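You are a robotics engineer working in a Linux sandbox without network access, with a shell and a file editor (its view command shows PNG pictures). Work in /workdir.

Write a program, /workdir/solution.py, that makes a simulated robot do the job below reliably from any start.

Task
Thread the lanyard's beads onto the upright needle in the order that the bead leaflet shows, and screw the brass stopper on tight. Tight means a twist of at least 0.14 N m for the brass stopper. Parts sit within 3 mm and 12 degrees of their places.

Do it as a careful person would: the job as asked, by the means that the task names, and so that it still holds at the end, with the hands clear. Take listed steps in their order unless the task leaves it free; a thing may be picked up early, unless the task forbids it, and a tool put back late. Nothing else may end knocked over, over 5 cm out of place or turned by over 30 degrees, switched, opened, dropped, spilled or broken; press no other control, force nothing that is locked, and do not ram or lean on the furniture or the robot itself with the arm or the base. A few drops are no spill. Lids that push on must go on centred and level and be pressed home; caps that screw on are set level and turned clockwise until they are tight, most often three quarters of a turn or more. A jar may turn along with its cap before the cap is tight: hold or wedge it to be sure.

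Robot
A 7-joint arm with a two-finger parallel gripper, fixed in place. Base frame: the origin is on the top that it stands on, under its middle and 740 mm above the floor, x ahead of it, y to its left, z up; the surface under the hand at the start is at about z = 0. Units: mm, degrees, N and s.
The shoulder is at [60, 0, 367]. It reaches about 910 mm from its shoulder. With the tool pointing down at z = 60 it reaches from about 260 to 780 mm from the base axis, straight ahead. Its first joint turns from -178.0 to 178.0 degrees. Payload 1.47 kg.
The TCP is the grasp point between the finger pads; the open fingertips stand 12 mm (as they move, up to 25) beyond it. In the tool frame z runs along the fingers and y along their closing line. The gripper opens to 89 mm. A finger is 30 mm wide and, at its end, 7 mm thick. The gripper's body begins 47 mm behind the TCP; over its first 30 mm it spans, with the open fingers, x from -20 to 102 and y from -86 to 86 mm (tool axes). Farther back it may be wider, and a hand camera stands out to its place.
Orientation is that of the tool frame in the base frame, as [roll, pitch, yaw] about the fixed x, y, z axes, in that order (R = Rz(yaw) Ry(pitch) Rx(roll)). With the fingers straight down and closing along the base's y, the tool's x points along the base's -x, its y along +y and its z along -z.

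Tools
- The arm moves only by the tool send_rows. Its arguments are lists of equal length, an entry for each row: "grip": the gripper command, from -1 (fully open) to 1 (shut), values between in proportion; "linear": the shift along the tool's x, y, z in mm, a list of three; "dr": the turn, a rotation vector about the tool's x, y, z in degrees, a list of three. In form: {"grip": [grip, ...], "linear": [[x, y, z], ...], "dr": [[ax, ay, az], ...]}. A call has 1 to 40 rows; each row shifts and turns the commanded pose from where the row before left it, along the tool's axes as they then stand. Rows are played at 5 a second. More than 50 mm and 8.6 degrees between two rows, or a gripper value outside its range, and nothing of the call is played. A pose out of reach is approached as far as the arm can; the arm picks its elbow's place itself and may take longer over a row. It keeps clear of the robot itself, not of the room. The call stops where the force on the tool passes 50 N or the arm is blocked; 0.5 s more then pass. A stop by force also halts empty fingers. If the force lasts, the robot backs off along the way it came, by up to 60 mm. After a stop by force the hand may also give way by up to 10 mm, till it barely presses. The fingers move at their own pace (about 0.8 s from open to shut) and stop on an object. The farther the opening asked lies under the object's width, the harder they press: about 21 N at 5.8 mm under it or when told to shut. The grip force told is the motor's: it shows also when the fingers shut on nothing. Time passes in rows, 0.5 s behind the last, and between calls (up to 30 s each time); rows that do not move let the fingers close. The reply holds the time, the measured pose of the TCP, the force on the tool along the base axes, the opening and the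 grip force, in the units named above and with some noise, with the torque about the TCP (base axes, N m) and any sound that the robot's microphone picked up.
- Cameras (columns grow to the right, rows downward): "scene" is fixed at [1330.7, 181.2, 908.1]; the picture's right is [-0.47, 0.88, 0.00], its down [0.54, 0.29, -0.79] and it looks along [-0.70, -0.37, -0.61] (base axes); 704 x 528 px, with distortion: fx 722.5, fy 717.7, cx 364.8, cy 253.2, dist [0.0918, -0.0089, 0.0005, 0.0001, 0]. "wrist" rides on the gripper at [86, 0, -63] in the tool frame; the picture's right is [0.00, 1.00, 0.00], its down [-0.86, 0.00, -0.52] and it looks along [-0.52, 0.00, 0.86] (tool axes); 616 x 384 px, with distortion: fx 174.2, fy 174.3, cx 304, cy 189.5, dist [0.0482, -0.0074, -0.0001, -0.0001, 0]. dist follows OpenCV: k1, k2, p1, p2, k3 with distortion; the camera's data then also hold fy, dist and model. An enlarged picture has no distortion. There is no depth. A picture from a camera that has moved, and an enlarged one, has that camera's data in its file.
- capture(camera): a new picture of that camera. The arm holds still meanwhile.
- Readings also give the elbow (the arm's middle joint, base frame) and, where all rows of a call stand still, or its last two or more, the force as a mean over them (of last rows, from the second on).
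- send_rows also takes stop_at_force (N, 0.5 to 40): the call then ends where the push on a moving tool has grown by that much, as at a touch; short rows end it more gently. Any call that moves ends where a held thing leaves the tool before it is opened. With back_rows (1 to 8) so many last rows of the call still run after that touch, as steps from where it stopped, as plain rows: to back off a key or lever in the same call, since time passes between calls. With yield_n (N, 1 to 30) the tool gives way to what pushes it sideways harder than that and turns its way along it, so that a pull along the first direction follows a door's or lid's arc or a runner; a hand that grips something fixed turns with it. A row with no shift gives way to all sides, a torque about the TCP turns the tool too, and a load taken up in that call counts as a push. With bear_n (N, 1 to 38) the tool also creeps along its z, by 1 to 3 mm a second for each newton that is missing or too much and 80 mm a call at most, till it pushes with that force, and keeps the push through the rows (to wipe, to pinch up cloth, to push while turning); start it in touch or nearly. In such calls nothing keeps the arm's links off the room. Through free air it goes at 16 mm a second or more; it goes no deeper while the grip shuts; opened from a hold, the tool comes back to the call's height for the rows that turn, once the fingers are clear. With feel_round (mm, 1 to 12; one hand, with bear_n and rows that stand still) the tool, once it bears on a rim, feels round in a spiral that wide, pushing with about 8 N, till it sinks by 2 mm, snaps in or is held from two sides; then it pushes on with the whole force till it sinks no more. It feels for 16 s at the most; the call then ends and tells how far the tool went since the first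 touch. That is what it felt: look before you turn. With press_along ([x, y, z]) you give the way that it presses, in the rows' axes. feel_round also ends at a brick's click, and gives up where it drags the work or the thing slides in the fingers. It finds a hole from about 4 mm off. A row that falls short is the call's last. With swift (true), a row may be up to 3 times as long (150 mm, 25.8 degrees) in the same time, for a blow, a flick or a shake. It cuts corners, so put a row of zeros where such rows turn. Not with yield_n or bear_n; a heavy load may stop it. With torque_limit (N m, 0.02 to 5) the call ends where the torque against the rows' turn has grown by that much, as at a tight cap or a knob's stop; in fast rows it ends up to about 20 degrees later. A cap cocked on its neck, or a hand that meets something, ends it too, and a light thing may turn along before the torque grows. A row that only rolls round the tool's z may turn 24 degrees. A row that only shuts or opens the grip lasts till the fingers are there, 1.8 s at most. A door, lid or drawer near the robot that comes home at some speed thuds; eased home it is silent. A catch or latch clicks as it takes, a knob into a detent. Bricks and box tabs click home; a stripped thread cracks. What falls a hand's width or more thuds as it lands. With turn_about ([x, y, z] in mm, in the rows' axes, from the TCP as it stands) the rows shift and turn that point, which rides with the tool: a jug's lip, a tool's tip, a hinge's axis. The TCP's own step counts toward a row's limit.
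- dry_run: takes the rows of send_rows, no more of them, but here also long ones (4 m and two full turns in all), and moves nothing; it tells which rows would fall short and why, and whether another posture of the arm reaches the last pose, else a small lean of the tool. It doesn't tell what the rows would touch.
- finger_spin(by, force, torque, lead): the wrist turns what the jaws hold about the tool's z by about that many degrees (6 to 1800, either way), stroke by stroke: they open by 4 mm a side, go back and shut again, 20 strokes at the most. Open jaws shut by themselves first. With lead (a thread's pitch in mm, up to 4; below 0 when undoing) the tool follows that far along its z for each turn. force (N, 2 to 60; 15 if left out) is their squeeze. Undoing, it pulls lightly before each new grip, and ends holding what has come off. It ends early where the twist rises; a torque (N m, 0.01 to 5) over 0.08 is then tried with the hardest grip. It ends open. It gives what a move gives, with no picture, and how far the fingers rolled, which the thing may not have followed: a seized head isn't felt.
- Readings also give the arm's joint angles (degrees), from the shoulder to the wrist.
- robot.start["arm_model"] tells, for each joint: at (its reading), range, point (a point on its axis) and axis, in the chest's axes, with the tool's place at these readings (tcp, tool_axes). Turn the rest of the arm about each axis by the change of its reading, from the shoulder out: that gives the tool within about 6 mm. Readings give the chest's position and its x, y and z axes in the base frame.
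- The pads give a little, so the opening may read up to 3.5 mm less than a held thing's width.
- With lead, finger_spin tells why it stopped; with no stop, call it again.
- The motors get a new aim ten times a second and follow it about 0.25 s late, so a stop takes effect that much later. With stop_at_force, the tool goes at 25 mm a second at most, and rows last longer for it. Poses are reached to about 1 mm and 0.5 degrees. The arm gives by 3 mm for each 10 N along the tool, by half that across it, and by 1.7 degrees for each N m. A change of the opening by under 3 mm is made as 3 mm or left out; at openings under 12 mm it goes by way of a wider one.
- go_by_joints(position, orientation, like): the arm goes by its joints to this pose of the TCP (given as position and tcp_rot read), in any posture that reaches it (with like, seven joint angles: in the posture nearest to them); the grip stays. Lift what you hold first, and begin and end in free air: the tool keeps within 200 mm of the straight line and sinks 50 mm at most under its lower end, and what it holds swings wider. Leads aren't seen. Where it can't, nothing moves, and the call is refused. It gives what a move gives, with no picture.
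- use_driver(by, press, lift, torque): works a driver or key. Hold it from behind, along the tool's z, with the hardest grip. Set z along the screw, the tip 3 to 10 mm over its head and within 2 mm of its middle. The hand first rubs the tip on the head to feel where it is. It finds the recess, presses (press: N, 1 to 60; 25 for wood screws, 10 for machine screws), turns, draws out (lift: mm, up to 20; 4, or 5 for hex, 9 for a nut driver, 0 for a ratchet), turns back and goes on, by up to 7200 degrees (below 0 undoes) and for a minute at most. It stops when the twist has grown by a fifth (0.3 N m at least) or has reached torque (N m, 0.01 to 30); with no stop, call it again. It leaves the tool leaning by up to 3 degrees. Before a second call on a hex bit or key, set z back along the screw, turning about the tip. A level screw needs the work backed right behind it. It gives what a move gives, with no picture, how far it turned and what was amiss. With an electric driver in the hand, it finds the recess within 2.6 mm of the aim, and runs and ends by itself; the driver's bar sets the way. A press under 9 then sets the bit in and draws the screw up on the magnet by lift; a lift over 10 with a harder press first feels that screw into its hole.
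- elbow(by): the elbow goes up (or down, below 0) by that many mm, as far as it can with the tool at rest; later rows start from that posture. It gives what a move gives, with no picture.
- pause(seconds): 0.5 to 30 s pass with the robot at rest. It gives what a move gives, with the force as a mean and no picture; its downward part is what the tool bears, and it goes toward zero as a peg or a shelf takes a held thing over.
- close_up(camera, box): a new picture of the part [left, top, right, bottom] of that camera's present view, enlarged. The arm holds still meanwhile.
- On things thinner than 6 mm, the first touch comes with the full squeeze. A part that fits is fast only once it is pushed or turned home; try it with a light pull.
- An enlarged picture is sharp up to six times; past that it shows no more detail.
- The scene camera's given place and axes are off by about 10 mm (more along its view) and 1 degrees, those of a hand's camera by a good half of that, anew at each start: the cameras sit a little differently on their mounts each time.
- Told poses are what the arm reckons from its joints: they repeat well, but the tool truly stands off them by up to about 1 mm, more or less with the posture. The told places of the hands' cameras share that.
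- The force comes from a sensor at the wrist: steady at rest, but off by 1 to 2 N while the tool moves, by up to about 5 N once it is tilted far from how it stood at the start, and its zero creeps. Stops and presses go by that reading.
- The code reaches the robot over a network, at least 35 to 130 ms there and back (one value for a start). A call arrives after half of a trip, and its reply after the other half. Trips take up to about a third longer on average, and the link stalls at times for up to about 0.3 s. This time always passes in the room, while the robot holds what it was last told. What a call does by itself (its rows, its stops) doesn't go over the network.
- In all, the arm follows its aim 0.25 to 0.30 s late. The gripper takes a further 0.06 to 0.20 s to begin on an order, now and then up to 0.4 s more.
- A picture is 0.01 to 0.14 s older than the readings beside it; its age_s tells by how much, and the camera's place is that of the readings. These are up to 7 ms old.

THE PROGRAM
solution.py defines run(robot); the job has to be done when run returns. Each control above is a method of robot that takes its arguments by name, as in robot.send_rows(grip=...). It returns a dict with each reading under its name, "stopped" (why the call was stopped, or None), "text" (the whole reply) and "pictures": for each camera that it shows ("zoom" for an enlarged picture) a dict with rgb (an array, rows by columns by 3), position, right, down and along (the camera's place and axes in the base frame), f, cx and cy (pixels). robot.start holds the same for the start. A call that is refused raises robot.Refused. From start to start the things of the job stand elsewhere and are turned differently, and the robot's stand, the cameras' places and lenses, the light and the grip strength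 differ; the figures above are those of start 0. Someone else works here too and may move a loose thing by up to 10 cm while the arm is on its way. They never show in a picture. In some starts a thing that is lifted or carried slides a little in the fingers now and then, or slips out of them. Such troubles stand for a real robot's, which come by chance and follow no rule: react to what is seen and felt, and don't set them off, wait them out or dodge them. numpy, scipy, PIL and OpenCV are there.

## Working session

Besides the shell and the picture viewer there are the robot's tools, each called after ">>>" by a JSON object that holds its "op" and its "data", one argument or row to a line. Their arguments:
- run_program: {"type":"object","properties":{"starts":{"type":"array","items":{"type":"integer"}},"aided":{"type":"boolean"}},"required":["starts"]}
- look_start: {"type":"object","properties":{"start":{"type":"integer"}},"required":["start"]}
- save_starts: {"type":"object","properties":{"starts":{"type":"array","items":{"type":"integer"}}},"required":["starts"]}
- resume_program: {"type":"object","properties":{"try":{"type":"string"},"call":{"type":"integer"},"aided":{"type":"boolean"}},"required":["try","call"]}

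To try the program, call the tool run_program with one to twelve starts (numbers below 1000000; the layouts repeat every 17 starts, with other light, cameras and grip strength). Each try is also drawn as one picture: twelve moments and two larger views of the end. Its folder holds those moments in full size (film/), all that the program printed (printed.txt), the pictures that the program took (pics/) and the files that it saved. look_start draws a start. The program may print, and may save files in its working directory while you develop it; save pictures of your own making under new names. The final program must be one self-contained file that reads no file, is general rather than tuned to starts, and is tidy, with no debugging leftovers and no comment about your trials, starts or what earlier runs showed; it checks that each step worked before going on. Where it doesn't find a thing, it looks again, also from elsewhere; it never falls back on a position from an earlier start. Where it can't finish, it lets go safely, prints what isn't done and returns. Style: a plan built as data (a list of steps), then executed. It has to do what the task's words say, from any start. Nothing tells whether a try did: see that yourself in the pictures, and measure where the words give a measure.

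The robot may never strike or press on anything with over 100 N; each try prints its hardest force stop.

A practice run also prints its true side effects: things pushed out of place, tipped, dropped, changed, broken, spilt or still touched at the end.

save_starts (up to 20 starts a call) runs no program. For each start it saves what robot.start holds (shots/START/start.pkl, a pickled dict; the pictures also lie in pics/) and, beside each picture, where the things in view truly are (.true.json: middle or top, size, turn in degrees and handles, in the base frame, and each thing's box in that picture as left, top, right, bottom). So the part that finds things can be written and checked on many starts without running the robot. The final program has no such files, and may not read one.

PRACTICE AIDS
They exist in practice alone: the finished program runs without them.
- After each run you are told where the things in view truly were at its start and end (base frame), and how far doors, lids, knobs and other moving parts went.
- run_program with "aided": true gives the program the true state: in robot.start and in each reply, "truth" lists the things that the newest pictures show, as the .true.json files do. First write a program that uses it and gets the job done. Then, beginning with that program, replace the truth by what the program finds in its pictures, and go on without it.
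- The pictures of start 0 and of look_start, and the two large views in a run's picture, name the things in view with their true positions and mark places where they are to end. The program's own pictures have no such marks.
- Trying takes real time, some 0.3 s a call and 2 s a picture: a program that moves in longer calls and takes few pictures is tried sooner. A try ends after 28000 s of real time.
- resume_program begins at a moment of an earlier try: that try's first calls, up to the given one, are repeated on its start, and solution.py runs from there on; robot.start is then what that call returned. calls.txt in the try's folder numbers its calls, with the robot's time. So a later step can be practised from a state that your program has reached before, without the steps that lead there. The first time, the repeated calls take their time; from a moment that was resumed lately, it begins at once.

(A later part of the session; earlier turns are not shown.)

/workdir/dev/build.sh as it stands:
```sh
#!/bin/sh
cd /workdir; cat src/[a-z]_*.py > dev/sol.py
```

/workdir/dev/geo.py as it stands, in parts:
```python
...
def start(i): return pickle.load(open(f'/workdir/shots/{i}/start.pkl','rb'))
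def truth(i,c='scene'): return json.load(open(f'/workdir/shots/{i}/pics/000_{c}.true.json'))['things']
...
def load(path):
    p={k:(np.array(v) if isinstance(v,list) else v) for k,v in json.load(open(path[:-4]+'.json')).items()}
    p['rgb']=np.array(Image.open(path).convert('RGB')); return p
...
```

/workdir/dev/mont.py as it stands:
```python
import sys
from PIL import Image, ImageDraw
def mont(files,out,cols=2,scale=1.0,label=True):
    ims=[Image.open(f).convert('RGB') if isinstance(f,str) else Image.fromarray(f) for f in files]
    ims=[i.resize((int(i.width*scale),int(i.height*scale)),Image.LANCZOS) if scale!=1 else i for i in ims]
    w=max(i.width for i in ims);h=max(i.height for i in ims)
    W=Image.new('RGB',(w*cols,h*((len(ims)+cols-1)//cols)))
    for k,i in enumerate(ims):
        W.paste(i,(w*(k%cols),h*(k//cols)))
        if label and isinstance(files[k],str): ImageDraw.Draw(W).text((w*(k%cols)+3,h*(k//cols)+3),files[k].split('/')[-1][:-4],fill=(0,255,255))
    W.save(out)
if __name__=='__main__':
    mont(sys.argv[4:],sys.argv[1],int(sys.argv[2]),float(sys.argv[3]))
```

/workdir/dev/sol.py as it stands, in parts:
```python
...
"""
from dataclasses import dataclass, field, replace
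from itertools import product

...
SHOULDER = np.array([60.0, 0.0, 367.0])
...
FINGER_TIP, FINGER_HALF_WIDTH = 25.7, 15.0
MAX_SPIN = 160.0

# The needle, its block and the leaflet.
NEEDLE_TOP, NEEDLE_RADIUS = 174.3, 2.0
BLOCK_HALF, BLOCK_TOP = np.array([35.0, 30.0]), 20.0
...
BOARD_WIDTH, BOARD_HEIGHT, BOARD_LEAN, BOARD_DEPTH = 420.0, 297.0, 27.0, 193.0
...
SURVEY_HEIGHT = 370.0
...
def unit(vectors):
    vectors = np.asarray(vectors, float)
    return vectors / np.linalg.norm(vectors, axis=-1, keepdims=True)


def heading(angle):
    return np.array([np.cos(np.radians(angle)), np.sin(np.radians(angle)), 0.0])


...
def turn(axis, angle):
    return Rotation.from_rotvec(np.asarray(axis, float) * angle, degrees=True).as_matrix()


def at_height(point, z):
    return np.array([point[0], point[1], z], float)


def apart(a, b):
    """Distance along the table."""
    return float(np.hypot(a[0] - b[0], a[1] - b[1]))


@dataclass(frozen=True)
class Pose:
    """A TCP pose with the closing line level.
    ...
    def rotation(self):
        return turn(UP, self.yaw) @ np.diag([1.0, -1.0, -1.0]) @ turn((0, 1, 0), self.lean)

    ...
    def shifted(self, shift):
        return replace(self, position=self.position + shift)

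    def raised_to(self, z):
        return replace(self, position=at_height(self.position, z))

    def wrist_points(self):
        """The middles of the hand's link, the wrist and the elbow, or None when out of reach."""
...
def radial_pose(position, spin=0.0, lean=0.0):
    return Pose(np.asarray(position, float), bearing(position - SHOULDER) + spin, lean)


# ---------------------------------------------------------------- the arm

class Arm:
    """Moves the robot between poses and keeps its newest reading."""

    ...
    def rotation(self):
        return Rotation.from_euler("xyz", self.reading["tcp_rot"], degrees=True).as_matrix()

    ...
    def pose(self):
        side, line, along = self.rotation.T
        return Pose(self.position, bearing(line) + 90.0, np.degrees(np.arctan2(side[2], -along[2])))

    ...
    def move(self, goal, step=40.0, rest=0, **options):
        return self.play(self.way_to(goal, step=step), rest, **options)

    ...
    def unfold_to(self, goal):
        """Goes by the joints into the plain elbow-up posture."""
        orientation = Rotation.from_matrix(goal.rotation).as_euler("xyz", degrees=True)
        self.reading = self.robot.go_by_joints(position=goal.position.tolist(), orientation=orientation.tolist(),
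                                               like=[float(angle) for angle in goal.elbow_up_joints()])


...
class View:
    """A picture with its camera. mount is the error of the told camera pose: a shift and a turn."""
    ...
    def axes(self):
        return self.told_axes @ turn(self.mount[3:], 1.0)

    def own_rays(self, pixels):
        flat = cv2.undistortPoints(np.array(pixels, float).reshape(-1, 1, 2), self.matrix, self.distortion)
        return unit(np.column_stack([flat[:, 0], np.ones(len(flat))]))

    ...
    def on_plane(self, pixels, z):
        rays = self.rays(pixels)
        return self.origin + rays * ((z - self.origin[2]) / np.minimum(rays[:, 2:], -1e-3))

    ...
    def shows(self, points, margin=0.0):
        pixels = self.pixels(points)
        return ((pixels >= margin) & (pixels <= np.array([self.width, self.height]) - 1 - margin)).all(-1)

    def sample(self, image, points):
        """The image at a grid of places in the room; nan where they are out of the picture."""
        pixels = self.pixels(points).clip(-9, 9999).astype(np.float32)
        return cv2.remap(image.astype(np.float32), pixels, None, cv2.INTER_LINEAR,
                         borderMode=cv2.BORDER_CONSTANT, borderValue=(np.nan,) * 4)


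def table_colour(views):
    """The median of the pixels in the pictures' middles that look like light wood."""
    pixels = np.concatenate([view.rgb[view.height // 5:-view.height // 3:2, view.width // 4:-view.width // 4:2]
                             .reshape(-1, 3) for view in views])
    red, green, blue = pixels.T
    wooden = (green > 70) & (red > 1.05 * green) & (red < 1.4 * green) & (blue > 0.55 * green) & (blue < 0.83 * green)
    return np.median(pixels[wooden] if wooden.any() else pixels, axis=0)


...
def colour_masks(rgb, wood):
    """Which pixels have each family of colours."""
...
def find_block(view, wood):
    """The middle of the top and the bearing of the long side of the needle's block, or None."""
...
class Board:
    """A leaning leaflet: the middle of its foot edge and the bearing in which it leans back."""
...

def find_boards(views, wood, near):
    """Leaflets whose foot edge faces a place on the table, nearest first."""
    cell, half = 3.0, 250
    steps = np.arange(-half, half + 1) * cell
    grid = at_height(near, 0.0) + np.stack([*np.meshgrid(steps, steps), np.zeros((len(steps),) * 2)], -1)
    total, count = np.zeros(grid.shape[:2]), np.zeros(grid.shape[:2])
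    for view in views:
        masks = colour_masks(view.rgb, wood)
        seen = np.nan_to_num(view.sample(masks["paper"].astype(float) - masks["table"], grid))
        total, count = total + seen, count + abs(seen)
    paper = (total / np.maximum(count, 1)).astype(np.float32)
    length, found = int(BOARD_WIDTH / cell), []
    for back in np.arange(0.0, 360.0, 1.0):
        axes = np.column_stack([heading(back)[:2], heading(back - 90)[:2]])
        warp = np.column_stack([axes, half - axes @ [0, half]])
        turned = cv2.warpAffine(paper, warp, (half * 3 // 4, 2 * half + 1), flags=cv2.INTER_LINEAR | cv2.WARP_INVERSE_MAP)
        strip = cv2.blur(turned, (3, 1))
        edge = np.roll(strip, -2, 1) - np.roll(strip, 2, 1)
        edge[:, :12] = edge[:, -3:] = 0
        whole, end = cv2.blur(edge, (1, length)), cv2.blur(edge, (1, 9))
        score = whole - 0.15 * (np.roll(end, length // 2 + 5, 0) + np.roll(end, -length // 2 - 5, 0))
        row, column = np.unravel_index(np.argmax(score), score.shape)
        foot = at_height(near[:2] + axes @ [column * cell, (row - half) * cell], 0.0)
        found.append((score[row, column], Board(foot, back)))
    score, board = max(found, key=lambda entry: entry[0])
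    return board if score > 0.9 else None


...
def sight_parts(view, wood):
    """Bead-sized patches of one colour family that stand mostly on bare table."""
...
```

View /workdir/view/m.png

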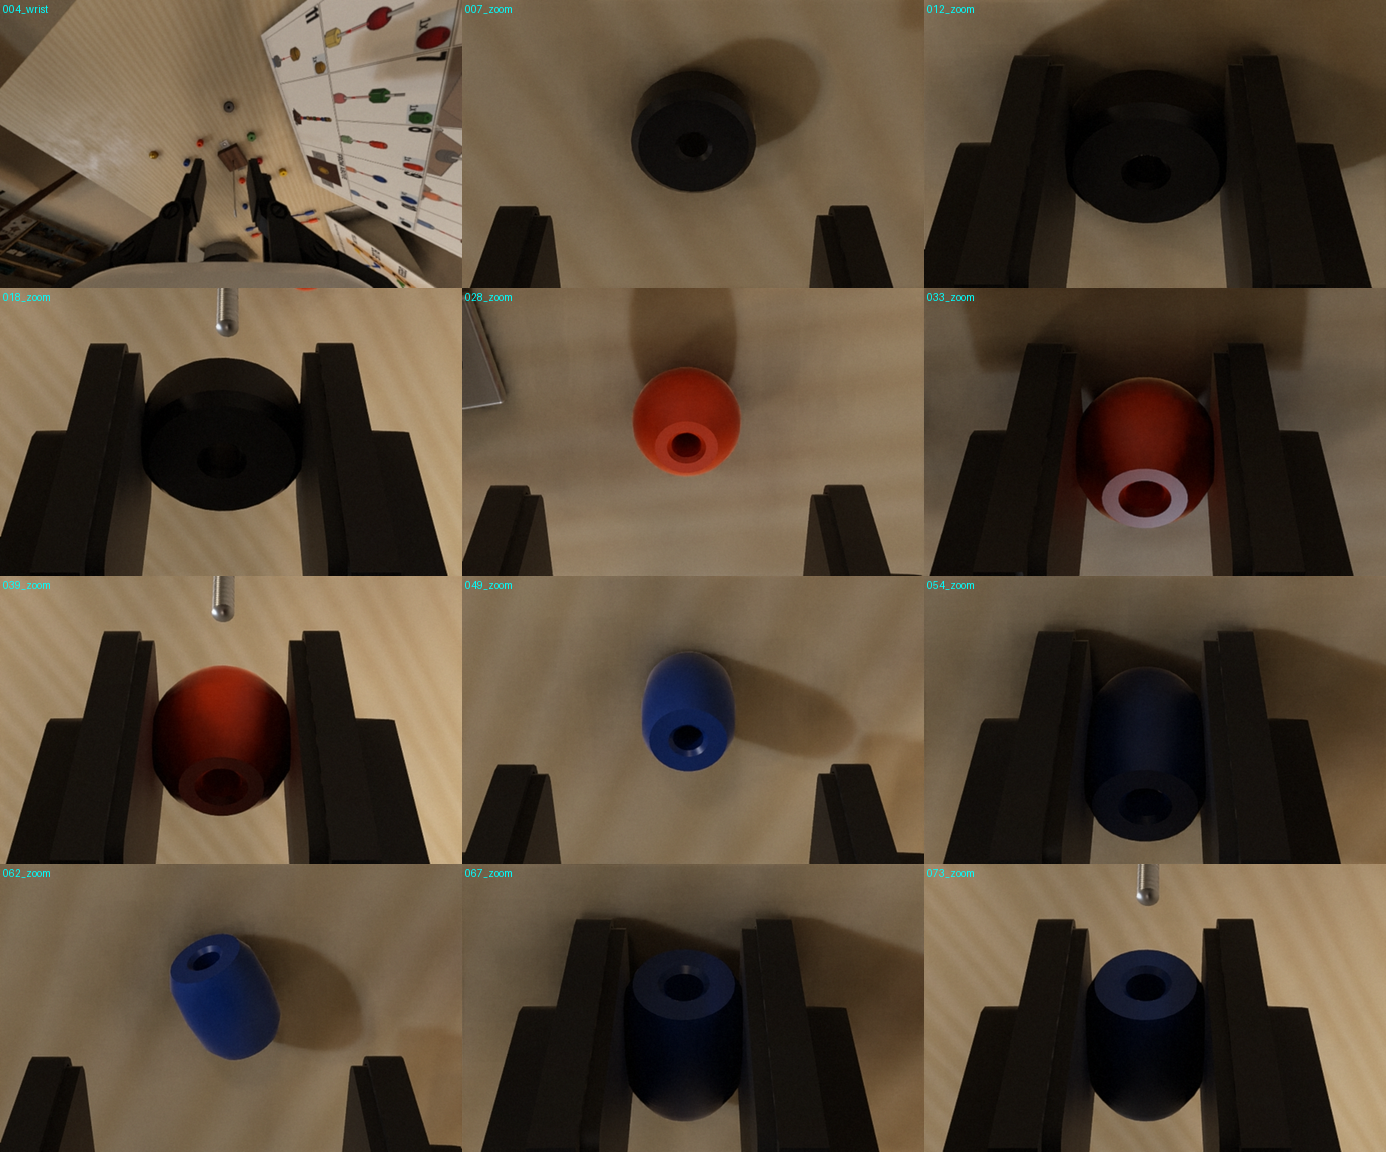

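```bash
cd /workdir; python3 - <<'E'
import re
s=open('src/a_base.py').read()
s=s.replace("from dataclasses import dataclass, field, replace\n","from copy import copy\nfrom dataclasses import dataclass, field, replace\n")
open('src/a_base.py','w').write(s)
s=open('src/b_view.py').read()
s=s.replace('''

def table_colour(views):''','''

class HandCamera:
    """Takes pictures with the wrist camera and foretells what it would see from other poses."""

    def __init__(self, arm):
        self.arm = arm
        self.mount = np.zeros(6)
        self.model = View(arm.reading["pictures"]["wrist"], self.mount)
        self.offset = arm.rotation.T @ (self.model.told_origin - arm.position)
        self.tilt = arm.rotation.T @ self.model.told_axes

    def placed(self, pose):
        view = copy(self.model)
        view.told_origin, view.told_axes = pose.position + pose.rotation @ self.offset, pose.rotation @ self.tilt
        return view

    def sees(self, pose, points, margin=12.0):
        """Which points would be in the picture and clear of the hand."""
        view = self.placed(pose)
        rays = (np.asarray(points, float) - view.origin) @ pose.rotation
        return view.shows(points, margin) & (rays[..., 2] > 0) & (-rays[..., 0] < CLEAR_OF_HAND * rays[..., 2])

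    def whole(self):
        return View(self.arm.robot.capture(camera="wrist")["pictures"]["wrist"], self.mount)

    def part(self, middle, zoom):
        """A picture enlarged about a pixel of the whole view."""
        size = np.array([self.model.width, self.model.height])
        box = np.ceil(size / zoom)
        corner = np.clip(np.round(middle - box / 2), 0, size - box)
        reply = self.arm.robot.close_up(camera="wrist", box=[int(edge) for edge in (*corner, *(corner + box))])
        return View(reply["pictures"]["zoom"], self.mount)

    def around(self, points, margin):
        """The largest picture that shows the points with so many mm around them."""
        view, points = self.placed(self.arm.pose), np.atleast_2d(points)
        pixels = view.pixels(points[:, None] + margin * np.vstack([view.axes.T[:2], -view.axes.T[:2]])).reshape(-1, 2)
        zoom = (np.array([view.width, view.height]) / np.ptp(pixels, axis=0)).min()
        return self.part((pixels.min(0) + pixels.max(0)) / 2, np.clip(zoom, 1.0, SHARPEST_ZOOM))


def table_colour(views):''')
open('src/b_view.py','w').write(s)
s=open('src/a_base.py').read()
s=s.replace("MAX_SPIN = 160.0\n","MAX_SPIN = 160.0\nSHARPEST_ZOOM = 6.0\nCLEAR_OF_HAND = 0.72\n")
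open('src/a_base.py','w').write(s)
E
sh dev/build.sh
cat > solution.py <<'E'
import sys; sys.path.insert(0,'/workdir/dev')
sys.stdout=open('log.txt','w',buffering=1)
from sol import *
import pickle, time
np.set_printoptions(precision=1,suppress=True,linewidth=200)
def run(robot):
    arm=Arm(robot); cam=HandCamera(arm); out={'truth':robot.start.get('truth')}
    def show(tag):
        r=arm.reading; print(tag,r['time_s'],r['position'],r['tcp_rot'],r['joint angles'],r['stopped'])
    scene=View(robot.start['pictures']['scene'])
    block,yaw=find_block(scene,table_colour([scene]))
    print(block,yaw,cam.offset,cam.tilt)
    out0=at_height(block-SHOULDER,0); r=np.linalg.norm(out0)
    over=at_height(SHOULDER+out0/r*np.clip(r,380,620),SURVEY_HEIGHT)
    arm.unfold_to(radial_pose(at_height(over,410),0)); show('unfold')
    views=[]; wholes=[]
    for spin in (0,-110,110):
        arm.move(radial_pose(over,spin),rest=1); show('station')
        wholes.append(cam.whole())
        for u in (190,418): views.append(cam.part(np.array([u,112]),2))
    wood=table_colour(views)
    out['wholes']=wholes; out['views']=views
    bl=[b for b in (find_block(v,wood) for v in views) if b]; print(bl)
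    block=np.median([b[0] for b in bl],axis=0)
    board=find_boards(wholes,wood,block); print(board)
    T=out['truth']; T=T['things'] if isinstance(T,dict) else T
    out['zooms']=[]
    todo=[np.array(t['centre']) for t in T if 'bead' in t['name'] and 'leaflet' not in t['name'] or 'stopper' in t['name']]
    for spin in (110,0,-110):
        arm.move(radial_pose(over,spin),rest=1)
        left=[]
        for p in todo:
            if cam.sees(arm.pose,p): out['zooms'].append((p,cam.around(p,25)))
            else: left.append(p)
        todo=left
    print('unseen',todo)
    tip=at_height(block,172.3); out['needle']=[]
    for spin in (-90,0,90):
        arm.move(radial_pose(at_height(block,225),spin),rest=2); show('needle')
        out['needle'].append(cam.around(tip,12))
    p=radial_pose(at_height(block,225),90); p=p.shifted(-86*heading(p.yaw)); arm.move(p,rest=2); show('above'); out['needle'].append(cam.around(tip,12))
    arm.move(arm.pose.raised_to(370))
    if board:
        pts=board.points([0,420,0,420],[30,30,200,200]); normal=np.cross(pts[2]-pts[0],pts[1]-pts[0]); normal=unit(normal*np.sign(normal[2]))
        best=None
        for spin,lean,a,b in product(range(-150,151,15),(0,15,30),range(-240,41,40),(-80,0,80)):
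            if lean>15 and abs(spin)>45: continue
            p=radial_pose(at_height(board.foot+a*heading(board.back)+b*heading(board.back+90),370),spin,lean)
            if p.wrist_points() is None or not cam.sees(p,pts,4).all(): continue
            d=cam.placed(p).origin-pts; sc=((d@normal)/np.linalg.norm(d,axis=1)**2).min()*1000-lean*0.003
            if best is None or sc>best[0]: best=(sc,p,spin,lean,a,b)
        print('leaflet',best)
        if best:
            arm.move(best[1],rest=2); show('leaflet')
            out['leaflet']=[cam.whole()]+[cam.around(board.points([x0,x1,x0,x1],[30,30,200,200]),12) for x0,x1 in ((0,210),(210,420))]
    out['board']=board
    for k in ('wholes','views','needle','leaflet'):
        for v in out.get(k,[]): v.rgb=v.rgb.astype(np.uint8)
    for p,v in out['zooms']: v.rgb=v.rgb.astype(np.uint8)
    pickle.dump(out,open('out.pkl','wb'))
E
```

```text
(no output)
```

>>> {"op": "run_program", "data": {
  "starts": [0,3],
  "aided": true
}}

```text
start 0: the program ran to its end; ended at 44 s after 39 calls; force stops 0; side effects: none; picture: runs/009_start0/film.png
truly, at the start (base frame, mm): disc bead middle [644.0, -385.0, 5.0], turned 147.0 degrees; round bead middle [423.0, -307.0, 9.0], turned -36.0 degrees; barrel bead middle [567.0, -204.0, 10.0], turned 36.0 degrees; hex bead middle [394.0, -427.0, 8.0], turned 11.0 degrees; round bead middle [469.0, -384.0, 9.0], turned 34.0 degrees; hex bead middle [550.0, -397.0, 8.0], turned -41.0 degrees; barrel bead middle [601.0, -275.0, 10.0], turned 102.0 degrees; round bead middle [300.0, -257.0, 9.0], turned 50.0 degrees; disc bead middle [390.0, -379.0, 5.0], turned 57.0 degrees; brass stopper middle [631.0, -139.0, 8.0], turned -57.0 degrees
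truly, at the end (base frame, mm): disc bead middle [644.0, -385.0, 5.0], turned 147.0 degrees; round bead middle [423.0, -307.0, 9.0], turned -36.0 degrees; barrel bead middle [567.0, -204.0, 10.0], turned 36.0 degrees; hex bead middle [394.0, -427.0, 8.0], turned 11.0 degrees; round bead middle [469.0, -384.0, 9.0], turned 34.0 degrees; hex bead middle [550.0, -397.0, 8.0], turned -41.0 degrees; barrel bead middle [601.0, -275.0, 10.0], turned 102.0 degrees; round bead middle [300.0, -257.0, 9.0], turned 50.0 degrees; disc bead middle [390.0, -379.0, 5.0], turned 57.0 degrees; brass stopper middle [631.0, -139.0, 8.0], turned -57.0 degrees; bead leaflet middle [513.0, -591.0, 133.0], turned -180.0 degrees

start 3: the program ran to its end; ended at 43 s after 39 calls; force stops 1, the hardest at 50 N; side effects: none; picture: runs/009_start3/film.png
truly, at the start (base frame, mm): disc bead middle [660.0, -429.0, 5.0], turned -107.0 degrees; round bead middle [359.0, -195.0, 9.0], turned -29.0 degrees; barrel bead middle [571.0, -202.0, 10.0], turned -118.0 degrees; hex bead middle [764.0, -307.0, 8.0], turned -143.0 degrees; round bead middle [426.0, -421.0, 9.0], turned 52.0 degrees; hex bead middle [549.0, -370.0, 8.0], turned 94.0 degrees; barrel bead middle [500.0, -226.0, 10.0], turned 89.0 degrees; round bead middle [536.0, -460.0, 9.0], turned -57.0 degrees; disc bead middle [666.0, -118.0, 5.0], turned -34.0 degrees; brass stopper middle [811.0, -356.0, 8.0], turned 9.0 degrees
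truly, at the end (base frame, mm): disc bead middle [660.0, -429.0, 5.0], turned -107.0 degrees; round bead middle [359.0, -195.0, 9.0], turned -29.0 degrees; barrel bead middle [571.0, -202.0, 10.0], turned -118.0 degrees; hex bead middle [764.0, -307.0, 8.0], turned -143.0 degrees; round bead middle [426.0, -421.0, 9.0], turned 52.0 degrees; hex bead middle [549.0, -370.0, 8.0], turned 94.0 degrees; barrel bead middle [500.0, -226.0, 10.0], turned 89.0 degrees; round bead middle [536.0, -460.0, 9.0], turned -57.0 degrees; disc bead middle [666.0, -118.0, 5.0], turned -34.0 degrees; brass stopper middle [811.0, -356.0, 8.0], turned 9.0 degrees; braid chart middle [-45.0, -589.0, 133.0], turned 180.0 degrees; orange cord plug middle [143.0, -451.0, 7.0], turned 180.0 degrees
```

```bash
cd /workdir; cat runs/009_start0/log.txt runs/009_start3/log.txt; cat runs/009_start3/calls.txt | cut -c1-200 | tail -22; ls runs/009_start3/pics/*.png | xargs -n1 basename | tr '\n' ' '
```

```text
[ 534.8 -327.5   20. ] 0.2305227518081665 [ 85.7  -0.  -63.2] [[-0.  -0.9 -0.5]
 [ 1.  -0.  -0. ]
 [ 0.  -0.5  0.9]]
unfold 3.8 [535.0, -327.2, 409.3] [179.9, 0.2, -34.7] [-33.3, 20.5, -1.6, 76.8, 0.4, 82.9, -0.2] None
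station 4.8 [534.3, -327.8, 370.1] [-179.7, -0.1, -34.6] [-33.4, 19.9, -1.8, 84.2, 0.9, 75.8, -0.6] None
station 8.8 [534.8, -327.8, 370.5] [-180.0, 0.0, -144.5] [-21.4, 20.8, -16.6, 83.7, 6.0, 76.4, 106.2] None
station 15.8 [534.9, -328.2, 370.9] [179.8, 0.2, 75.4] [-43.8, 20.3, 11.5, 83.9, -4.3, 76.0, -107.4] None
[(array([ 518.4, -328.7,   20. ]), 179.573486328125), (array([ 518.3, -328.5,   20. ]), 179.56153869628906), (array([ 514. , -330.1,   20. ]), 179.41316986083984), (array([ 513.7, -330.1,   20. ]), 179.80077362060547), (array([ 514.6, -324.4,   20. ]), 0.421316534280777), (array([ 514.7, -324.6,   20. ]), 0.29933345317840576)]
Board(foot=array([ 511.7, -496.6,    0. ]), back=np.float64(270.0))
unseen []
needle 28.1 [514.4, -328.4, 224.7] [179.8, -0.2, -126.0] [-24.8, 23.9, -12.5, 103.3, 6.0, 53.6, 86.1] None
needle 31.8 [514.8, -328.8, 225.1] [179.9, -0.2, -35.8] [-36.3, 23.3, 0.5, 103.7, -0.3, 52.9, 0.1] None
needle 35.3 [514.5, -328.5, 225.2] [-179.9, 0.0, 54.1] [-50.1, 24.2, 16.1, 103.4, -8.1, 53.7, -84.5] None
above 36.9 [464.4, -398.7, 224.7] [-179.9, 0.0, 54.1] [-56.4, 25.3, 13.5, 101.5, -7.1, 54.2, -94.0] None
leaflet (np.float64(1.277241405008298), Pose(position=array([ 511.7, -376.6,  370. ]), yaw=np.float64(-84.82148965185156), lean=30), -45, 30, -120, 0)
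leaflet 43.6 [511.7, -377.3, 370.8] [-179.9, -30.0, -84.6] [-35.0, 8.4, 2.1, 107.2, -31.6, 49.1, 69.5] None
[ 576. -324.   20.] 0.05403260514140129 [ 86.3  -0.  -63.5] [[-0.  -0.9 -0.5]
 [ 1.   0.  -0. ]
 [ 0.  -0.5  0.9]]
unfold 3.4 [576.1, -324.2, 408.8] [179.9, 0.0, -32.0] [-31.6, 28.7, -0.8, 64.7, 0.3, 86.6, -0.3] None
station 4.4 [575.8, -324.1, 370.8] [180.0, 0.0, -32.1] [-31.5, 27.5, -0.9, 72.7, 0.4, 79.7, -0.3] None
station 8.5 [575.8, -323.7, 369.8] [-179.9, 0.0, -142.2] [-19.3, 28.4, -18.2, 73.0, 8.7, 79.8, 105.2] None
station 15.6 [575.7, -323.9, 369.7] [-179.9, -0.2, 78.1] [-41.2, 28.3, 12.9, 72.5, -6.0, 80.1, -106.8] None
[(array([ 559.3, -319.7,   20. ]), 179.05496215820312), (array([ 558.9, -320. ,   20. ]), 0.41363173723220825), (array([ 574.9, -323.4,   20. ]), 178.78270721435547), (array([ 574.6, -323.5,   20. ]), 0.03928732872009277), (array([ 560.6, -334.3,   20. ]), 179.94097900390625), (array([ 560.5, -334.8,   20. ]), 179.5923309326172)]
Board(foot=array([ -31. , -792.1,    0. ]), back=np.float64(302.0))
unseen []
needle 27.9 [560.7, -323.3, 224.3] [-179.8, 0.0, -122.6] [-22.1, 30.3, -13.1, 93.8, 7.8, 56.6, 84.9] None
needle 31.4 [560.7, -323.4, 225.7] [179.8, -0.1, -32.9] [-33.9, 29.7, 1.3, 93.6, -1.0, 56.7, 0.7] None
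needle 35.1 [560.7, -323.4, 224.5] [-179.7, 0.1, 57.0] [-45.8, 31.0, 15.9, 93.0, -9.7, 57.7, -83.8] None
above 36.9 [514.2, -395.9, 224.7] [179.7, -0.3, 57.1] [-54.3, 31.9, 16.3, 91.7, -9.7, 57.6, -92.3] None
leaflet (np.float64(1.2841506223698418), Pose(position=array([ -94.6, -690.4,  370. ]), yaw=np.float64(-57.61977850831639), lean=30), 45, 30, -120, 0)
leaflet 42.6 [-8.5, -649.7, 369.7] [-179.9, -25.7, -41.1] [-96.4, 26.0, -8.8, 80.9, 29.8, 64.1, -73.9] stopped in row 17: the force on the tool passed its limit at 50 N (the readings are from after the stop); the commanded pose is now the measured one
18 18.0 s close_up
19 18.1 s close_up
20 18.1 s close_up
21 18.2 s close_up
22 18.3 s close_up
23 18.4 s close_up
24 22.2 s send_rows
25 22.3 s close_up
26 26.1 s send_rows
27 27.9 s send_rows
28 28.0 s close_up
29 31.4 s send_rows
30 31.5 s close_up
31 35.1 s send_rows
32 35.2 s close_up
33 36.9 s send_rows
34 36.9 s close_up
35 38.5 s send_rows
36 42.6 s send_rows
37 42.6 s capture
38 42.7 s close_up
39 42.8 s close_up
000_scene.png 000_wrist.png 003_wrist.png 004_zoom.png 005_zoom.png 008_wrist.png 009_zoom.png 010_zoom.png 013_wrist.png 014_zoom.png 015_zoom.png 017_zoom.png 018_zoom.png 019_zoom.png 020_zoom.png 021_zoom.png 022_zoom.png 023_zoom.png 024_zoom.png 025_zoom.png 028_zoom.png 032_zoom.png 034_zoom.png 037_zoom.png 039_zoom.png 043_wrist.png 044_zoom.png 045_zoom.png 
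```

View /workdir/runs/009_start3/film.png

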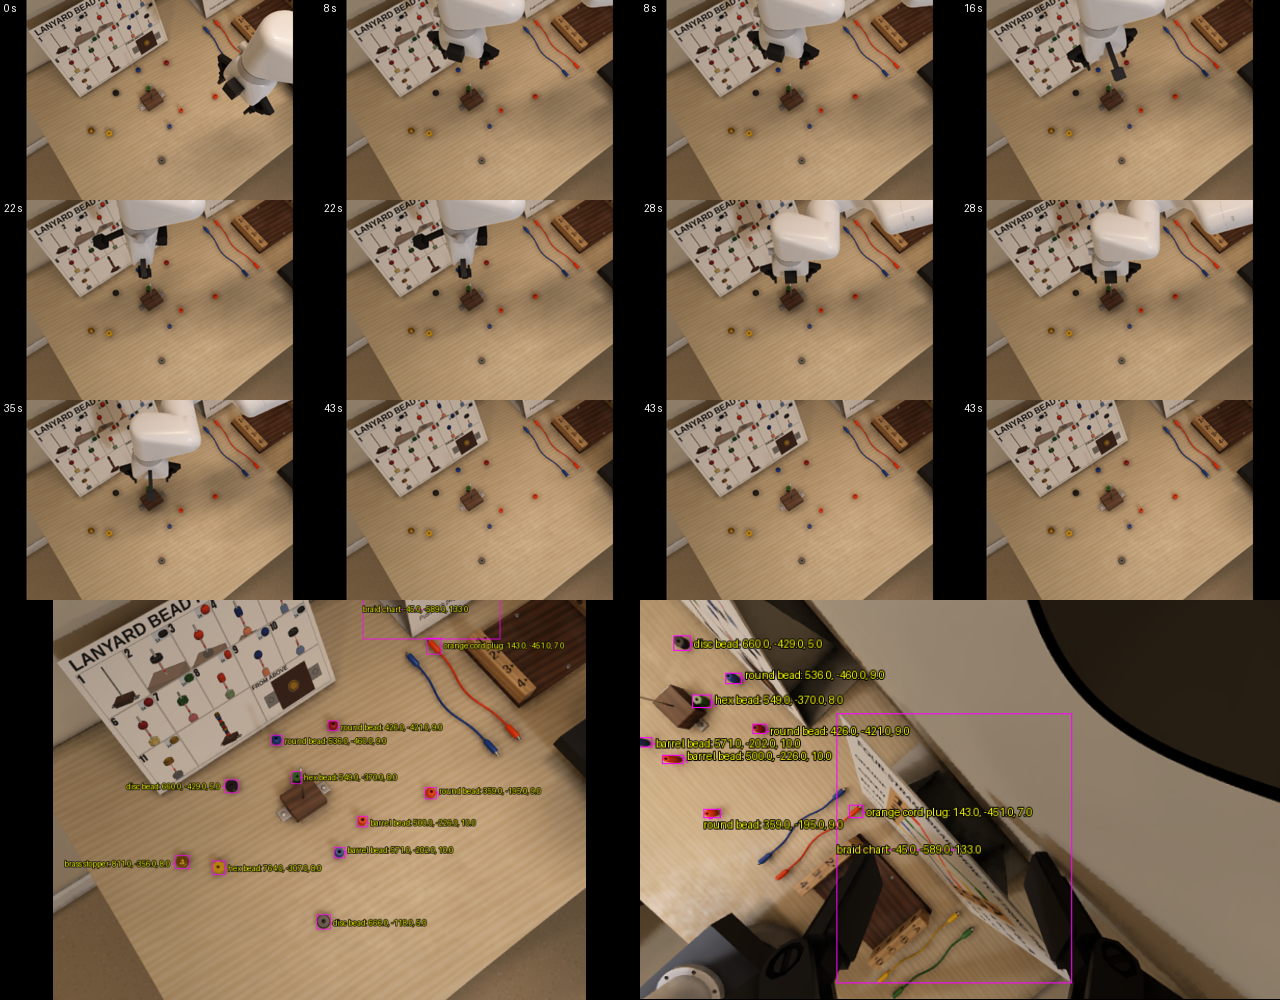

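```bash
cd /workdir; cat > /tmp/a.py <<'E'
import sys; sys.path.insert(0,'/workdir/dev')
from geo import *
from sol import *
for i in range(17):
    T={}
    for j in (i,i+17,i+34):
        if j>36: continue
        for c in ('scene','wrist'):
            for t in truth(j,c): T.setdefault(t['name'],t)
    s=View(start(i)['pictures']['scene']); b=find_block(s,table_colour([s]))
    print(i,b[0][:2].round(),round(b[1]),[(n[:6],t['centre'][:2],t['yaw']) for n,t in T.items() if 'leaflet' in n or 'chart' in n], start(i)['position'])
print(set(T))
E
python3 /tmp/a.py; P=runs/009_start0/pics;Q=runs/009_start3/pics; python3 dev/mont.py view/m.png 3 0.7 $P/004_zoom.png $P/009_zoom.png $P/043_wrist.png $P/044_zoom.png $P/045_zoom.png $P/020_zoom.png $P/032_zoom.png $P/034_zoom.png $P/039_zoom.png $Q/032_zoom.png $Q/034_zoom.png $Q/039_zoom.png
```

```text
0 [ 535. -327.] 0 [] [444.1, -36.5, 396.3]
1 [ 171. -557.] 134 [] [21.6, -389.9, 365.4]
2 [ 613. -322.] 1 [('braid ', [5.0, -589.0], 180.0)] [452.1, 99.3, 406.1]
3 [ 576. -324.] 0 [] [449.1, -112.1, 367.3]
4 [ 268. -606.] 136 [('braid ', [-342.0, -349.0], 135.0)] [-124.2, -353.4, 425.5]
5 [ 624. -325.] 2 [] [360.3, -185.7, 420.8]
6 [ 613. -237.] 180 [] [394.2, 44.4, 424.3]
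7 [266. 477.] 90 [] [-104.4, 487.0, 346.5]
8 [ 569. -220.] 179 [('bead l', [546.0, -468.0], -179.0), ('braid ', [-45.0, -489.0], 180.0)] [406.7, -219.8, 340.7]
9 [ 587. -213.] 1 [('bead l', [565.0, -489.0], 180.0)] [284.5, -391.4, 377.6]
10 [ 498. -283.] 0 [] [417.8, 54.0, 417.9]
11 [515.  97.] 44 [('bead l', [663.0, -71.0], -135.0)] [445.3, -127.3, 376.8]
12 [ 404. -316.] 1 [('bead l', [324.0, -552.0], 171.0)] [395.2, -284.5, 402.7]
13 [301. 405.] 89 [] [63.9, 393.4, 380.5]
14 [ 562. -260.] 180 [('braid ', [-45.0, -539.0], -180.0)] [194.5, -424.7, 357.0]
15 [509. 130.] 47 [('bead l', [710.0, -52.0], -135.0)] [436.2, -154.8, 400.7]
16 [ 375. -265.] 179 [('bead l', [368.0, -543.0], 179.0)] [416.6, -229.8, 433.8]
{'bead leaflet', 'round bead', 'blue strand', 'blue cord plug', 'hex bead', 'barrel bead', 'brass stopper', 'disc bead'}
```

View /workdir/view/m.png

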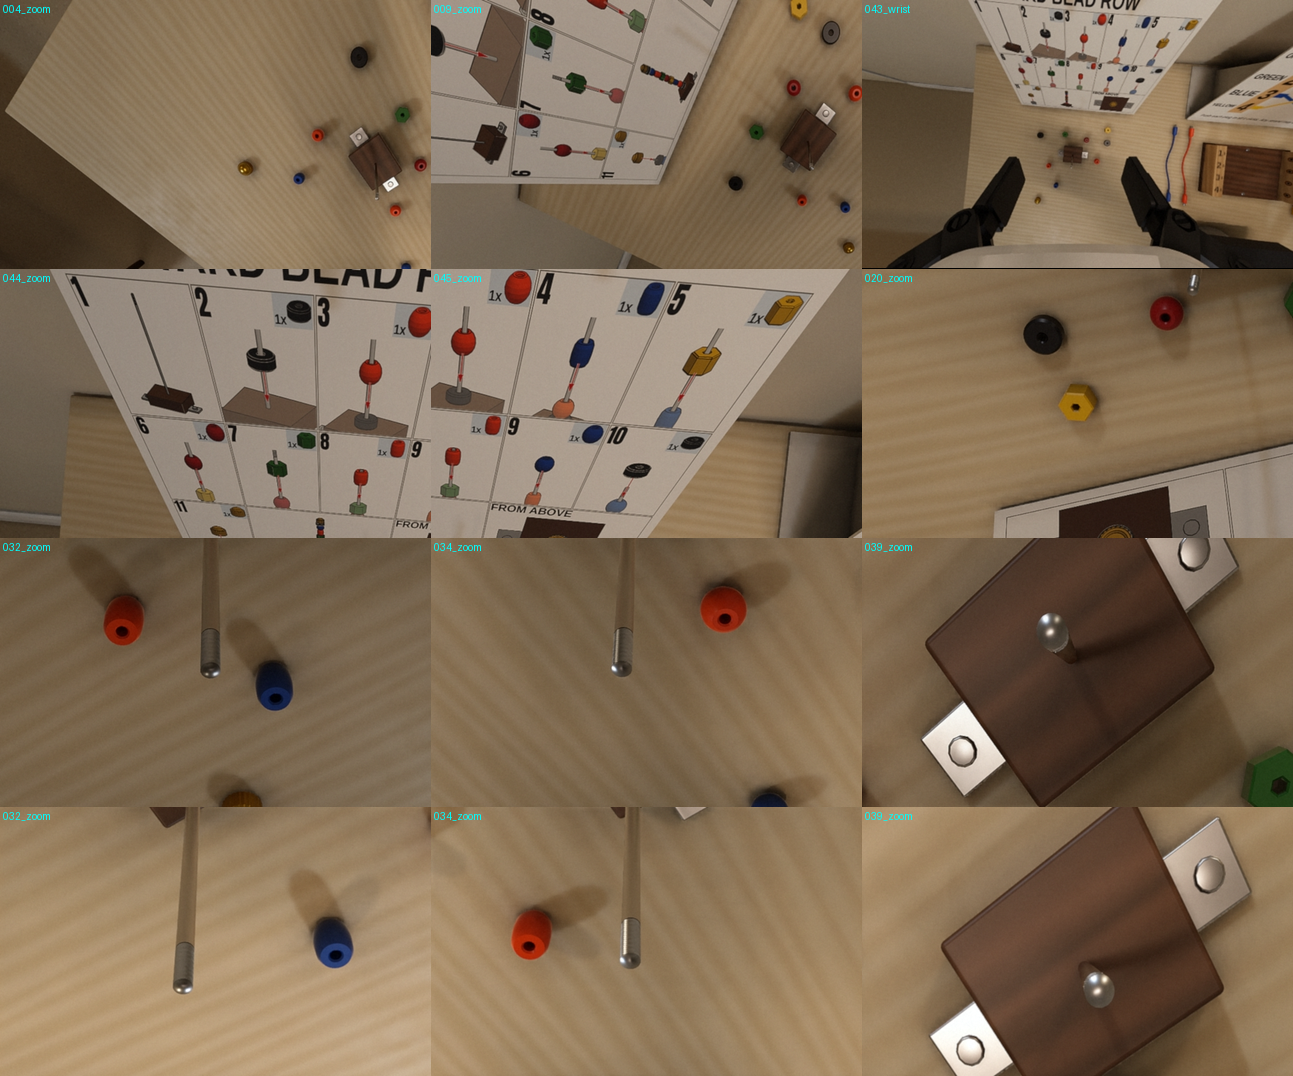

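```bash
cd /workdir; python3 - <<'E'
s=open('src/c_find.py').read()
a=s.index('def find_boards'); b=s.index('@dataclass(frozen=True)\nclass Sighting')
s=s[:a]+'''def find_board(views, wood, near, other=None):
    """The leaflet whose foot edge best faces a place from close by, or None. It is not the other one."""
    cell, half = 3.0, 170
    steps = np.arange(-half, half + 1) * cell
    grid = at_height(near, 0.0) + np.stack([*np.meshgrid(steps, steps), np.zeros((len(steps),) * 2)], -1)
    total, count = np.zeros(grid.shape[:2]), np.zeros(grid.shape[:2])
    for view in views:
        masks = colour_masks(view.rgb, wood)
        seen = np.nan_to_num(view.sample(masks["paper"].astype(float) - masks["table"], grid))
        total, count = total + seen, count + abs(seen)
    paper = (total / np.maximum(count, 1)).astype(np.float32)
    length, found = int(BOARD_WIDTH / cell), []
    for back in np.arange(0.0, 360.0, 1.0):
        axes = np.column_stack([heading(back)[:2], heading(back - 90)[:2]])
        warp = np.column_stack([axes, half - axes @ [0, half]])
        turned = cv2.warpAffine(paper, warp, (half * 2 // 3, 2 * half + 1), flags=cv2.INTER_LINEAR | cv2.WARP_INVERSE_MAP)
        strip = cv2.blur(turned, (3, 1))
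        edge = np.roll(strip, -2, 1) - np.roll(strip, 2, 1)
        edge[:, :12] = edge[:, -3:] = 0
        whole, end = cv2.blur(edge, (1, length)), cv2.blur(edge, (1, 9))
        score = whole - 0.15 * (np.roll(end, length // 2 + 5, 0) + np.roll(end, -length // 2 - 5, 0))
        score[:length // 2 + 10] = score[-length // 2 - 10:] = 0
        row, column = np.unravel_index(np.argmax(score), score.shape)
        foot = at_height(near[:2] + axes @ [column * cell, (row - half) * cell], 0.0)
        found.append((score[row, column], Board(foot, back)))
    score, board = max(found, key=lambda entry: entry[0])
    return board if score > 0.9 else None


'''.replace(", other=None","").replace(" It is not the other one.","")+s[b:]
s+='''

def grouped(sightings, within):
    """The sightings sorted into lists that each show one thing."""
    groups = []
    for sighting in sightings:
        near = [group for group in groups if group[0].family == sighting.family
                and apart(middle_of(group), sighting.place) < within]
        if near:
            min(near, key=lambda group: apart(middle_of(group), sighting.place)).append(sighting)
        else:
            groups.append([sighting])
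    return groups


def middle_of(sightings):
    return np.mean([sighting.place for sighting in sightings], axis=0)


def calibrate(mount, landmarks):
    """Sets the mount so that the sightings of each landmark agree, and returns the landmarks' places.

    A landmark is its sightings, its height and the doubt (mm) of that height and of one sighting.
    """
    rows = [(index, sighting.view, sighting.view.own_rays(sighting.pixel)[0], doubt)
            for index, (sightings, _, _, doubt) in enumerate(landmarks) for sighting in sightings]
    index, views, rays, doubts = (np.array(column) for column in zip(*rows))
    origins, axes = np.array([view.told_origin for view in views]), np.array([view.told_axes for view in views])
    heights, height_doubts = np.array([landmark[1:3] for landmark in landmarks]).T

    def misfit(values):
        places = values[6:].reshape(-1, 3)
        own = (np.einsum("ni,nij->nj", places[index] - origins, axes) - values[:3]) @ turn(values[3:6], 1.0)
        return np.concatenate([(np.cross(own, rays) / doubts[:, None]).ravel(), values[:6] / MOUNT_DOUBT,
                               (places[:, 2] - heights) / height_doubts])

    first = [np.mean([sighting.view.on_plane(sighting.pixel, height)[0] for sighting in sightings], axis=0)
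             for sightings, height, _, _ in landmarks]
    values = np.concatenate([mount, np.ravel(first)])
    for loss in ("soft_l1", "cauchy"):
        values = least_squares(misfit, values, loss=loss, f_scale=2.0).x
    mount[:] = values[:6]
    return values[6:].reshape(-1, 3)
'''
open('src/c_find.py','w').write(s)
s=open('src/a_base.py').read()
s=s.replace("CLEAR_OF_HAND = 0.72\n","CLEAR_OF_HAND = 0.72\nMOUNT_DOUBT = np.array([4.0, 4.0, 4.0, 0.6, 0.6, 0.6])\n")
s=s.replace('''

# ---------------------------------------------------------------- the arm
''','''

def within_reach(point, z, nearest=300.0, farthest=635.0):
    """The nearest place at that height over which the hand can stand upright."""
    outward = at_height(point - SHOULDER, 0.0)
    return at_height(SHOULDER + unit(outward) * np.clip(np.linalg.norm(outward), nearest, farthest), z)


# ---------------------------------------------------------------- the arm
''')
open('src/a_base.py','w').write(s)
s=open('solution.py').read()
a=s.index("    out0=at_height"); b=s.index("    T=out['truth']")
s=s[:a]+'''    over=within_reach(block,SURVEY_HEIGHT)
    arm.unfold_to(radial_pose(at_height(over,410),0)); show('unfold')
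    views=[]; wholes=[]
    for spin in (110,0,-110):
        p=radial_pose(over,spin); arm.move(radial_pose(within_reach(over+60*heading(p.yaw),SURVEY_HEIGHT),spin),rest=1); show('station')
        wholes.append(cam.whole())
        for u in (190,418): views.append(cam.part(np.array([u,112]),2))
    wood=table_colour(views)
    out['wholes']=wholes; out['views']=views
    groups=[g for g in grouped([s for v in views for s in sight_parts(v,wood)],28) if len(g)>1]
    calibrate(cam.mount,[(g,8,2,0.6) for g in groups]); print('mount',cam.mount.round(2).tolist())
    bl=[b for b in (find_block(v,wood) for v in views) if b]; print(bl)
    block=np.median([b[0] for b in bl],axis=0)
    board=find_board(wholes,wood,block); print(board)
'''+s[b:]
s=s.replace("for spin in (110,0,-110):\n        arm.move(radial_pose(over,spin),rest=1)","for spin in (-110,0,110):\n        arm.move(radial_pose(over,spin),rest=1)").replace("for spin in (-90,0,90):","for spin in (90,0,-90):").replace("p=radial_pose(at_height(block,225),90)","p=radial_pose(at_height(block,225),-90)").replace("range(-240,41,40)","range(-240,-59,30)")
open('solution.py','w').write(s)
E
sh dev/build.sh; cat > /tmp/a.py <<'E'
import sys; sys.path.insert(0,'/workdir/dev')
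from geo import *
from sol import *
import time
for r in ('009_start0','009_start3'):
    o=pickle.load(open(f'/workdir/runs/{r}/out.pkl','rb')); views=o['views']
    for v in views+o['wholes']: v.rgb=v.rgb.astype(np.float32)
    wood=table_colour(views); t=time.time()
    groups=[g for g in grouped([s for v in views for s in sight_parts(v,wood)],28) if len(g)>1]
    P=calibrate(views[0].mount,[(g,8,2,0.6) for g in groups]); print(views[0].mount,time.time()-t)
    for g,p in zip(groups,P): print(g[0].family,len(g),p,np.ptp([s.place for s in g],axis=0))
    bl=[b for b in (find_block(v,wood) for v in views) if b]; print(bl)
    print(find_board(o['wholes'],wood,bl[0][0]),time.time()-t)
E
python3 /tmp/a.py
```

```text
[ 1.3   0.42  0.08 -0.15 -0.04  0.04] 0.24094533920288086
reddish 4 [ 422.25 -308.08    8.2 ] [0.51 0.41 0.  ]
reddish 6 [ 468.27 -385.2     8.85] [0.44 0.72 0.  ]
reddish 6 [ 600.78 -275.95   10.81] [1.2  1.58 0.  ]
yellowish 3 [ 630.21 -140.65    5.99] [1.37 0.7  0.  ]
green 6 [ 550.22 -398.83    8.73] [0.31 0.54 0.  ]
blue 5 [ 566.59 -204.77   11.09] [1.17 1.54 0.  ]
black 4 [ 643.95 -387.16    4.47] [1.85 1.61 0.  ]
yellowish 2 [ 393.33 -429.47    8.11] [0.18 0.05 0.  ]
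black 4 [ 389.95 -380.6     5.54] [1.7 1.2 0. ]
black 2 [ 559.01 -327.15    8.  ] [0.23 0.61 0.  ]
blue 2 [ 299.74 -258.36    7.89] [0.12 0.   0.  ]
[(array([ 516.51, -328.69,   20.  ]), 179.54135131835938), (array([ 516.36, -328.49,   20.  ]), 179.4886474609375), (array([ 514.59, -328.27,   20.  ]), 179.35889434814453), (array([ 514.27, -328.32,   20.  ]), 179.77385711669922), (array([ 515.24, -326.14,   20.  ]), 0.3428870737552643), (array([ 515.38, -326.35,   20.  ]), 0.25380435585975647)]
Board(foot=array([ 513.51, -496.69,    0.  ]), back=np.float64(270.0)) 0.7225236892700195
[ 0.76 -7.15 -1.36  0.41  0.25  0.14] 0.24509525299072266
reddish 4 [ 499.75 -225.44   10.06] [1.1  1.06 0.  ]
yellowish 4 [ 764.88 -308.23    7.77] [0.18 0.55 0.  ]
green 4 [ 548.78 -369.76    9.99] [1.24 0.24 0.  ]
blue 5 [ 571.37 -201.22   10.97] [1.79 1.34 0.  ]
black 3 [ 666.07 -120.21    6.7 ] [1.11 0.2  0.  ]
black 4 [ 660.41 -430.42    4.53] [1.35 2.03 0.  ]
reddish 4 [ 425.6  -420.79    8.29] [0.51 0.13 0.  ]
blue 4 [ 536.16 -460.29    7.88] [0.27 0.37 0.  ]
yellowish 2 [ 811.46 -356.94    6.26] [0.3  1.48 0.  ]
reddish 2 [ 358.36 -194.6     7.85] [0.2 0.  0. ]
[(array([ 566.81, -327.61,   20.  ]), 178.92420959472656), (array([ 566.28, -327.99,   20.  ]), 0.4579811096191406), (array([ 564.88, -327.53,   20.  ]), 178.792236328125), (array([ 564.68, -327.67,   20.  ]), 179.9447021484375), (array([ 565.7 , -324.56,   20.  ]), 0.002694755094125867), (array([ 565.58, -325.05,   20.  ]), 179.54378509521484)]
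Board(foot=array([ 569.79, -498.59,    0.  ]), back=np.float64(271.0)) 0.7485947608947754
```

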